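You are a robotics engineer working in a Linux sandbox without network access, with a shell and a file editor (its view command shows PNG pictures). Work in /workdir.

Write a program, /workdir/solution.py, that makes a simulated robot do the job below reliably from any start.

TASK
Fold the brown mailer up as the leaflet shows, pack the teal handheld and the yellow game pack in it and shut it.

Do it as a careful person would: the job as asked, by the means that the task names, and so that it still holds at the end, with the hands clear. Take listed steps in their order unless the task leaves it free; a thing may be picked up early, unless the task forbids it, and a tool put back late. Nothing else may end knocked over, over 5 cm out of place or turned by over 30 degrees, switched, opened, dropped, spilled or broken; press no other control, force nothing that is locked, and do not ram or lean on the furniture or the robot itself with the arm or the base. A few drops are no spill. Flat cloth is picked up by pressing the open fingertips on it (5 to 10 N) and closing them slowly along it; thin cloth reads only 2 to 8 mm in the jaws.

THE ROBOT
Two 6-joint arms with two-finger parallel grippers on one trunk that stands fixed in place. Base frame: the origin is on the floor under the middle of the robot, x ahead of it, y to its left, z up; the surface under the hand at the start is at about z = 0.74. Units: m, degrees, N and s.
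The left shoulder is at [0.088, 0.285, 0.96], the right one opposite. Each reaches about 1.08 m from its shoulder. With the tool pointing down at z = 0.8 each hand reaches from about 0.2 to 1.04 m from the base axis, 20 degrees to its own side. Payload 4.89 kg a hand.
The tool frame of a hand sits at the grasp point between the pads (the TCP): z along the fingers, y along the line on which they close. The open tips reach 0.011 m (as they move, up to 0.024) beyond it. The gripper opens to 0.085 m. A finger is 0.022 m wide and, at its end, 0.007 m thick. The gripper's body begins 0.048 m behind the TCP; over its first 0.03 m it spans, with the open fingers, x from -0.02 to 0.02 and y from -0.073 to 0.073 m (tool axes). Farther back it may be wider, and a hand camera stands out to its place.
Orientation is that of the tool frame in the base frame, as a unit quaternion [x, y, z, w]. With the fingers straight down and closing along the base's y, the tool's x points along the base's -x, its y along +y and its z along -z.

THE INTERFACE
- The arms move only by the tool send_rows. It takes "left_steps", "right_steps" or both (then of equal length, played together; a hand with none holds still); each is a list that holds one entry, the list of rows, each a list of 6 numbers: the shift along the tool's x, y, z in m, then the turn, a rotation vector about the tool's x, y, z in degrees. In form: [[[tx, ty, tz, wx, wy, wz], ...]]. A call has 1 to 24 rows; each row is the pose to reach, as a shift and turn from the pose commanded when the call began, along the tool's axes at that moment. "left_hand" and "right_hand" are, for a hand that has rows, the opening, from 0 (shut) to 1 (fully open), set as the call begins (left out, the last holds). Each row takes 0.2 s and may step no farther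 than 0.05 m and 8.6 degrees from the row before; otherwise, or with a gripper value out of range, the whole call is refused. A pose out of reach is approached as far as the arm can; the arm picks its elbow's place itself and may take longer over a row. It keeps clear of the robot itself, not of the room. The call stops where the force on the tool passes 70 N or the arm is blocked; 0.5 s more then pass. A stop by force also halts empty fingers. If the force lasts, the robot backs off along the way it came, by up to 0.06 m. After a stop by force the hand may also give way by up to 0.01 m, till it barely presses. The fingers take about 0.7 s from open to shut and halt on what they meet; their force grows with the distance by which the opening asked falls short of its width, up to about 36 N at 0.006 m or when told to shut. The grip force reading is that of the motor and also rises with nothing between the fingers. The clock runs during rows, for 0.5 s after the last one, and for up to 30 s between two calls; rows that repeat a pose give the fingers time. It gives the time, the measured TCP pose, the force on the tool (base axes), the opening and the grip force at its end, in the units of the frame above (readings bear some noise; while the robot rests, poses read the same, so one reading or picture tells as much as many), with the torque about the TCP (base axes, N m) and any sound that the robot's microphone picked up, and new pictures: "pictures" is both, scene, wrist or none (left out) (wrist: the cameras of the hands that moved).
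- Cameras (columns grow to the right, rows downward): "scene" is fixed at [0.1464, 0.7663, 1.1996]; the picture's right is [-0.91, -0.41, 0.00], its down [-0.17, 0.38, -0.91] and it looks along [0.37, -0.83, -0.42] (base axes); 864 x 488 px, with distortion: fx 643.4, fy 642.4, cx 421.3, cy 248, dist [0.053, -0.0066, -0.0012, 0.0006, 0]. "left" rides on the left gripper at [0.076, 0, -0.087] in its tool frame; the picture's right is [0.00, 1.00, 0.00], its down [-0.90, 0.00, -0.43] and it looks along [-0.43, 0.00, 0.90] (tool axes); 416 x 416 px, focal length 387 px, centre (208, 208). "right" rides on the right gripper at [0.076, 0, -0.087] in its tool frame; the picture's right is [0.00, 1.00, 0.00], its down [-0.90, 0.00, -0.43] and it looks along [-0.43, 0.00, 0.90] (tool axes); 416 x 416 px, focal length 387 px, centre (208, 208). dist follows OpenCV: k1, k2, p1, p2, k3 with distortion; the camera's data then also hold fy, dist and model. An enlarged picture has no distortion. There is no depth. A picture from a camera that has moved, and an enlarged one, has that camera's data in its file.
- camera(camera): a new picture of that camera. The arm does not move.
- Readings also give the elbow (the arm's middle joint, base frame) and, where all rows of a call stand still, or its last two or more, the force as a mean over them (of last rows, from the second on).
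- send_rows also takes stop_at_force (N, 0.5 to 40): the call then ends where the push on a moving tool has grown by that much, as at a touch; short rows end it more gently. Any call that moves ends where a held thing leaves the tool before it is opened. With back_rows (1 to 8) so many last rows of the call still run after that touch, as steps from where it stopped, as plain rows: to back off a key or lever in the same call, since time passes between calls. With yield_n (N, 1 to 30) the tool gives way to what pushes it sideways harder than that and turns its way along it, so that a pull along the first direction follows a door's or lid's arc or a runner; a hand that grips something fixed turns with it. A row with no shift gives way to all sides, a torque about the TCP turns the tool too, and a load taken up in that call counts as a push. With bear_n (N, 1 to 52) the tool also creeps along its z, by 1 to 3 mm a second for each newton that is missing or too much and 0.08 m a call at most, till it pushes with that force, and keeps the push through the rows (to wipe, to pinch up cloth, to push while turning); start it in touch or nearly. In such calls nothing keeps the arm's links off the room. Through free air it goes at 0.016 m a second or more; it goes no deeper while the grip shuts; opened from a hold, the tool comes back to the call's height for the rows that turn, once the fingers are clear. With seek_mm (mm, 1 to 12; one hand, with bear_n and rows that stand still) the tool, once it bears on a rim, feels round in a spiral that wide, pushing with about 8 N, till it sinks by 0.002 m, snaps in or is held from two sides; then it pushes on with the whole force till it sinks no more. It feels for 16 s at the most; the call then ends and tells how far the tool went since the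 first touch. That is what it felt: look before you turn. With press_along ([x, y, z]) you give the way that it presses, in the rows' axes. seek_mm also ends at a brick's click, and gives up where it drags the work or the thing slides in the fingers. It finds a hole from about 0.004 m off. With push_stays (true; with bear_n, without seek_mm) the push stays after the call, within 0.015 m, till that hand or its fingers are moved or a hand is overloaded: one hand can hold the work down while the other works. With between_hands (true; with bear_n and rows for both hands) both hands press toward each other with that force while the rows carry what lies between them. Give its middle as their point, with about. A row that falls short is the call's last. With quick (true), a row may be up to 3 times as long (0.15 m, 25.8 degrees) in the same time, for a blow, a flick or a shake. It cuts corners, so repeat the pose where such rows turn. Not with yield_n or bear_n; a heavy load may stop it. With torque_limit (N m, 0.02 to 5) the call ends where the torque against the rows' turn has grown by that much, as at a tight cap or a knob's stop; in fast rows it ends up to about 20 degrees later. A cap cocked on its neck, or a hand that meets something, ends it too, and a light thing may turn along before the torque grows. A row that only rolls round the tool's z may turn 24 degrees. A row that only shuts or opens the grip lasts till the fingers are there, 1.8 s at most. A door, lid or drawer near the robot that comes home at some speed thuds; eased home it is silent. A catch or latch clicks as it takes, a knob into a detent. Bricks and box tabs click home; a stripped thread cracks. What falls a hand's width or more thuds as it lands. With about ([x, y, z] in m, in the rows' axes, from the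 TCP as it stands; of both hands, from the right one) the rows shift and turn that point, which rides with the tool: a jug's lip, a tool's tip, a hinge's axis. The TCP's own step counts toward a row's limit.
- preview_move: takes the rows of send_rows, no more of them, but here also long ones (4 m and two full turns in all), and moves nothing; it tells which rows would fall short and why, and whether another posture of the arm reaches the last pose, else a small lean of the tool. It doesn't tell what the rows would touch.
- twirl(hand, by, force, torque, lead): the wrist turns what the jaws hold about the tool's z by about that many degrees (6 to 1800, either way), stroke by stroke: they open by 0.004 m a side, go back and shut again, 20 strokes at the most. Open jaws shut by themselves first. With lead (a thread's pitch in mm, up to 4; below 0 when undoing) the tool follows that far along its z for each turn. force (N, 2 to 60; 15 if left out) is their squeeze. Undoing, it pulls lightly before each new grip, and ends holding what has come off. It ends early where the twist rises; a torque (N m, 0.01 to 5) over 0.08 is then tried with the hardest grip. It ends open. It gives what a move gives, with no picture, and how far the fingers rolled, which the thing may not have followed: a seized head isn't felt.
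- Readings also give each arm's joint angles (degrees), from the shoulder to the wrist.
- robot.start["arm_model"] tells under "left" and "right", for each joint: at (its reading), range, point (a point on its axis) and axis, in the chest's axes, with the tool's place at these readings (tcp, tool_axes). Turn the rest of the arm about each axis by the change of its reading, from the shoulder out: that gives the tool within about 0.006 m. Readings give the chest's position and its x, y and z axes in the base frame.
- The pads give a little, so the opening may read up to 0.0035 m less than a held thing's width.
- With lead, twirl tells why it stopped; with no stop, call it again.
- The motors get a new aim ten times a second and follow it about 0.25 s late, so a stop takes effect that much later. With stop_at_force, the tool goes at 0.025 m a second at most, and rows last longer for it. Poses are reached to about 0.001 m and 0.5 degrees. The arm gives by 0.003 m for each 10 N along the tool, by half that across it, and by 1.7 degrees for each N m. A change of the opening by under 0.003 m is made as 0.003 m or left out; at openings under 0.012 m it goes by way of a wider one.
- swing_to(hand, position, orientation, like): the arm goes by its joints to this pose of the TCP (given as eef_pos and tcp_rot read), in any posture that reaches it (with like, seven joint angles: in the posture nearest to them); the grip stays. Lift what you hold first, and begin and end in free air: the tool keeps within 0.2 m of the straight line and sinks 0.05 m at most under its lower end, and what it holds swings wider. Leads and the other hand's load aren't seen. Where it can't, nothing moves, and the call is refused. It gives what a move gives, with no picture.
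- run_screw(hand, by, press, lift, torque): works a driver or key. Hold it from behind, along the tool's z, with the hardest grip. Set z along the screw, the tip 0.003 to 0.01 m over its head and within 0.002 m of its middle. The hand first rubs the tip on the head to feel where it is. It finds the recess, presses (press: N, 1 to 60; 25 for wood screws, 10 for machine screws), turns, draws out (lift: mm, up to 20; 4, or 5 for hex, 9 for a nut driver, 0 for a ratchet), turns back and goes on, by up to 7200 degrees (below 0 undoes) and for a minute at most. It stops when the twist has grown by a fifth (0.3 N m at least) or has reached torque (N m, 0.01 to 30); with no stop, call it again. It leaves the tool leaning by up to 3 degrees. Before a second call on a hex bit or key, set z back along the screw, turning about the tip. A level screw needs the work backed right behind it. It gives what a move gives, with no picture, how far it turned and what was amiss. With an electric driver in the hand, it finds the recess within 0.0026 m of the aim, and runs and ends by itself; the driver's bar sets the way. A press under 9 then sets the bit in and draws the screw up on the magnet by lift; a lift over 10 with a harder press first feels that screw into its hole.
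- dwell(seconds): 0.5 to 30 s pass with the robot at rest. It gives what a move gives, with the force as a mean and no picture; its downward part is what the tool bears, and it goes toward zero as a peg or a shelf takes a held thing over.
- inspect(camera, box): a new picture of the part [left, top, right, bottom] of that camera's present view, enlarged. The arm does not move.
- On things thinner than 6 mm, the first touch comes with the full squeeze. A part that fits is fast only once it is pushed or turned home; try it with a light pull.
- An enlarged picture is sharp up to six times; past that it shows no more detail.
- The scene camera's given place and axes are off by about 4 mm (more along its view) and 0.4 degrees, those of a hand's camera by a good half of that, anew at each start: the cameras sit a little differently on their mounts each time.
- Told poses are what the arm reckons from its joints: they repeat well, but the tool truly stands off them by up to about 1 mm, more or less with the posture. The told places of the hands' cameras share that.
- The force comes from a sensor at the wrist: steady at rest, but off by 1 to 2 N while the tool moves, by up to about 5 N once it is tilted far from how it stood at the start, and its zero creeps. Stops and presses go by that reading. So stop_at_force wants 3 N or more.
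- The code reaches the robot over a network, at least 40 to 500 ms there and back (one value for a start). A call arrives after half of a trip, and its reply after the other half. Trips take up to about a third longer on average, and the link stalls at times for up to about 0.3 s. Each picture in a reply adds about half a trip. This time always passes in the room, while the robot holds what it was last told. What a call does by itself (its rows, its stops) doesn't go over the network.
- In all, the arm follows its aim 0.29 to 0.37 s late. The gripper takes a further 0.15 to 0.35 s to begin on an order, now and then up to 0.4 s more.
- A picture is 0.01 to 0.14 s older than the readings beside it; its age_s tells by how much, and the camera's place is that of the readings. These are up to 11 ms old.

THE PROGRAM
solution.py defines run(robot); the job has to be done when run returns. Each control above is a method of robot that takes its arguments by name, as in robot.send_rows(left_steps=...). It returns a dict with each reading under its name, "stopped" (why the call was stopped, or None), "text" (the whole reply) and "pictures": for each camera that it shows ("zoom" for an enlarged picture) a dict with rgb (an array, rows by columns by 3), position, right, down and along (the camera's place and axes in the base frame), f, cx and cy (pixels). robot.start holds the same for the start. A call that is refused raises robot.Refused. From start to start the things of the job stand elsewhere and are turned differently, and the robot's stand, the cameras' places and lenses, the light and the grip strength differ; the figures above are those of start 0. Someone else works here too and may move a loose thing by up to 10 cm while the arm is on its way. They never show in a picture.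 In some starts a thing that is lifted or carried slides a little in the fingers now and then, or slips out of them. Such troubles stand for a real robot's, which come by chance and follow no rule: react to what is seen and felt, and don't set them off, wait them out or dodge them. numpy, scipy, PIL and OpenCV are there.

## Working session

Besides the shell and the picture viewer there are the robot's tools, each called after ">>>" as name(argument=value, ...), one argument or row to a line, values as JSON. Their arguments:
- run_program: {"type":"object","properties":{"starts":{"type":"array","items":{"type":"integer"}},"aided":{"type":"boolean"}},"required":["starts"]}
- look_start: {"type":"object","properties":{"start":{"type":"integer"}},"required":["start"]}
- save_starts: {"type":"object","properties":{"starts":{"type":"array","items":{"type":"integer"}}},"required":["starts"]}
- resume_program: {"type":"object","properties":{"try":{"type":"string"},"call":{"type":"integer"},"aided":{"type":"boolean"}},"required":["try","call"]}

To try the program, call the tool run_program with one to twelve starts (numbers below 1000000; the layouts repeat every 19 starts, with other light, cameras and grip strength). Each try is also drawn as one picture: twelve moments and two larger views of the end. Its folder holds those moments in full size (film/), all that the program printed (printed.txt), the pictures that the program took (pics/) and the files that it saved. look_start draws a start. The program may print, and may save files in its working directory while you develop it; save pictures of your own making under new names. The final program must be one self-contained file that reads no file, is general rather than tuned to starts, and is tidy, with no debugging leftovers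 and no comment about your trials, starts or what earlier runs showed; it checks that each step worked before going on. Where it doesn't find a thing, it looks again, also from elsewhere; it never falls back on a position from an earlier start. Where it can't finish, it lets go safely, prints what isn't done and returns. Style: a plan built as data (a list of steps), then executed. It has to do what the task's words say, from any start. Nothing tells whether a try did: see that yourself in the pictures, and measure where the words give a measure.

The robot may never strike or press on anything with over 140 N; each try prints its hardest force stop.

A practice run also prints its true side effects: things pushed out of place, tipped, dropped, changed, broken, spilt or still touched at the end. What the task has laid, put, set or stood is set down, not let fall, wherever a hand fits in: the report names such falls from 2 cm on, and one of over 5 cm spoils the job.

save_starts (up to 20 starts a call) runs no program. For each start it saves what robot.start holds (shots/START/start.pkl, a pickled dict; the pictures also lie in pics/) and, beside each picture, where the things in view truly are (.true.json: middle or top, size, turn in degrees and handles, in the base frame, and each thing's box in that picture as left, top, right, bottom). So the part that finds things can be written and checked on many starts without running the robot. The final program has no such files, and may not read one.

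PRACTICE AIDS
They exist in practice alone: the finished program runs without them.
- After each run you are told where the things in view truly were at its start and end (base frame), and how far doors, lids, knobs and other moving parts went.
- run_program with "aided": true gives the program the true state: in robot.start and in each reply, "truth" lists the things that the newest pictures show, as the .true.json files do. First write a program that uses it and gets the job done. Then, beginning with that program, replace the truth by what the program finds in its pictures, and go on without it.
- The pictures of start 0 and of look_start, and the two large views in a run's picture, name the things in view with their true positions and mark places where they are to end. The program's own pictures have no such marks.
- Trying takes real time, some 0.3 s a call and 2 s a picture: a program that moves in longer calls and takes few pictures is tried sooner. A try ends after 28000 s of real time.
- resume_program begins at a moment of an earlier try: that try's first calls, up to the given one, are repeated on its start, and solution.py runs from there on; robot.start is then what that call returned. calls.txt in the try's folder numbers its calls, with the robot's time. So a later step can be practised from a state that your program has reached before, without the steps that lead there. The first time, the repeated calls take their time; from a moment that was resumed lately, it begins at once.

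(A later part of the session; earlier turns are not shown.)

View /workdir/tmp/ends078.png

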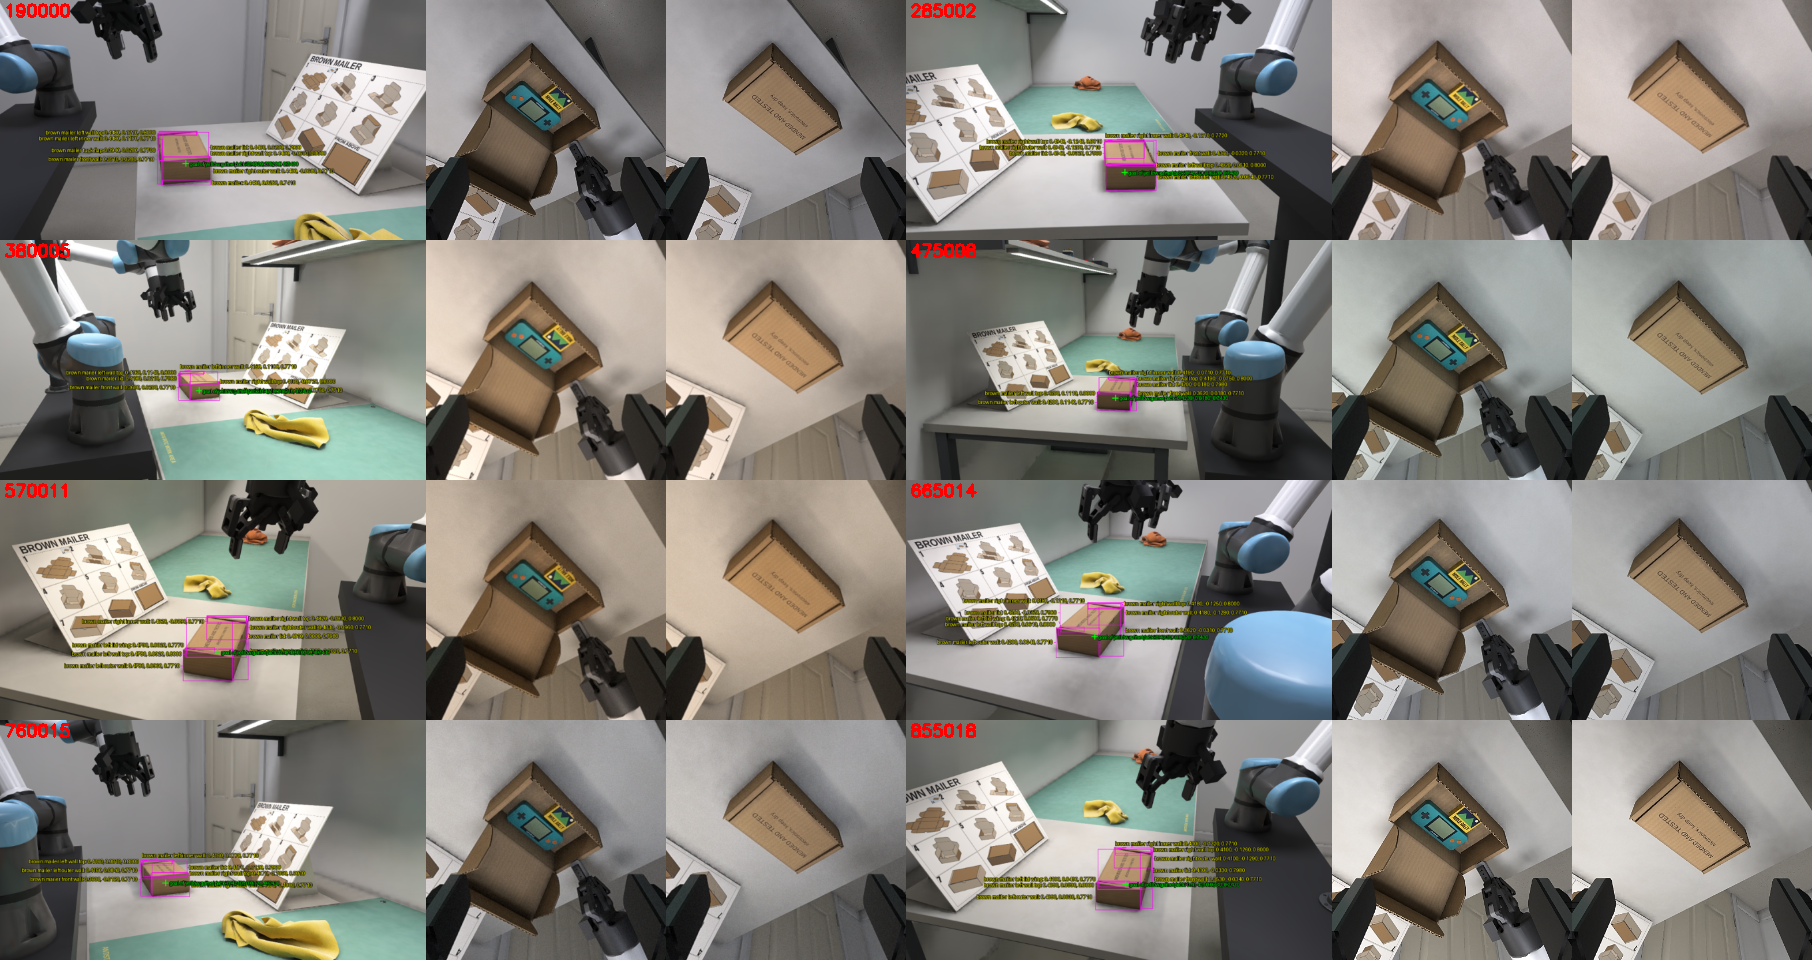

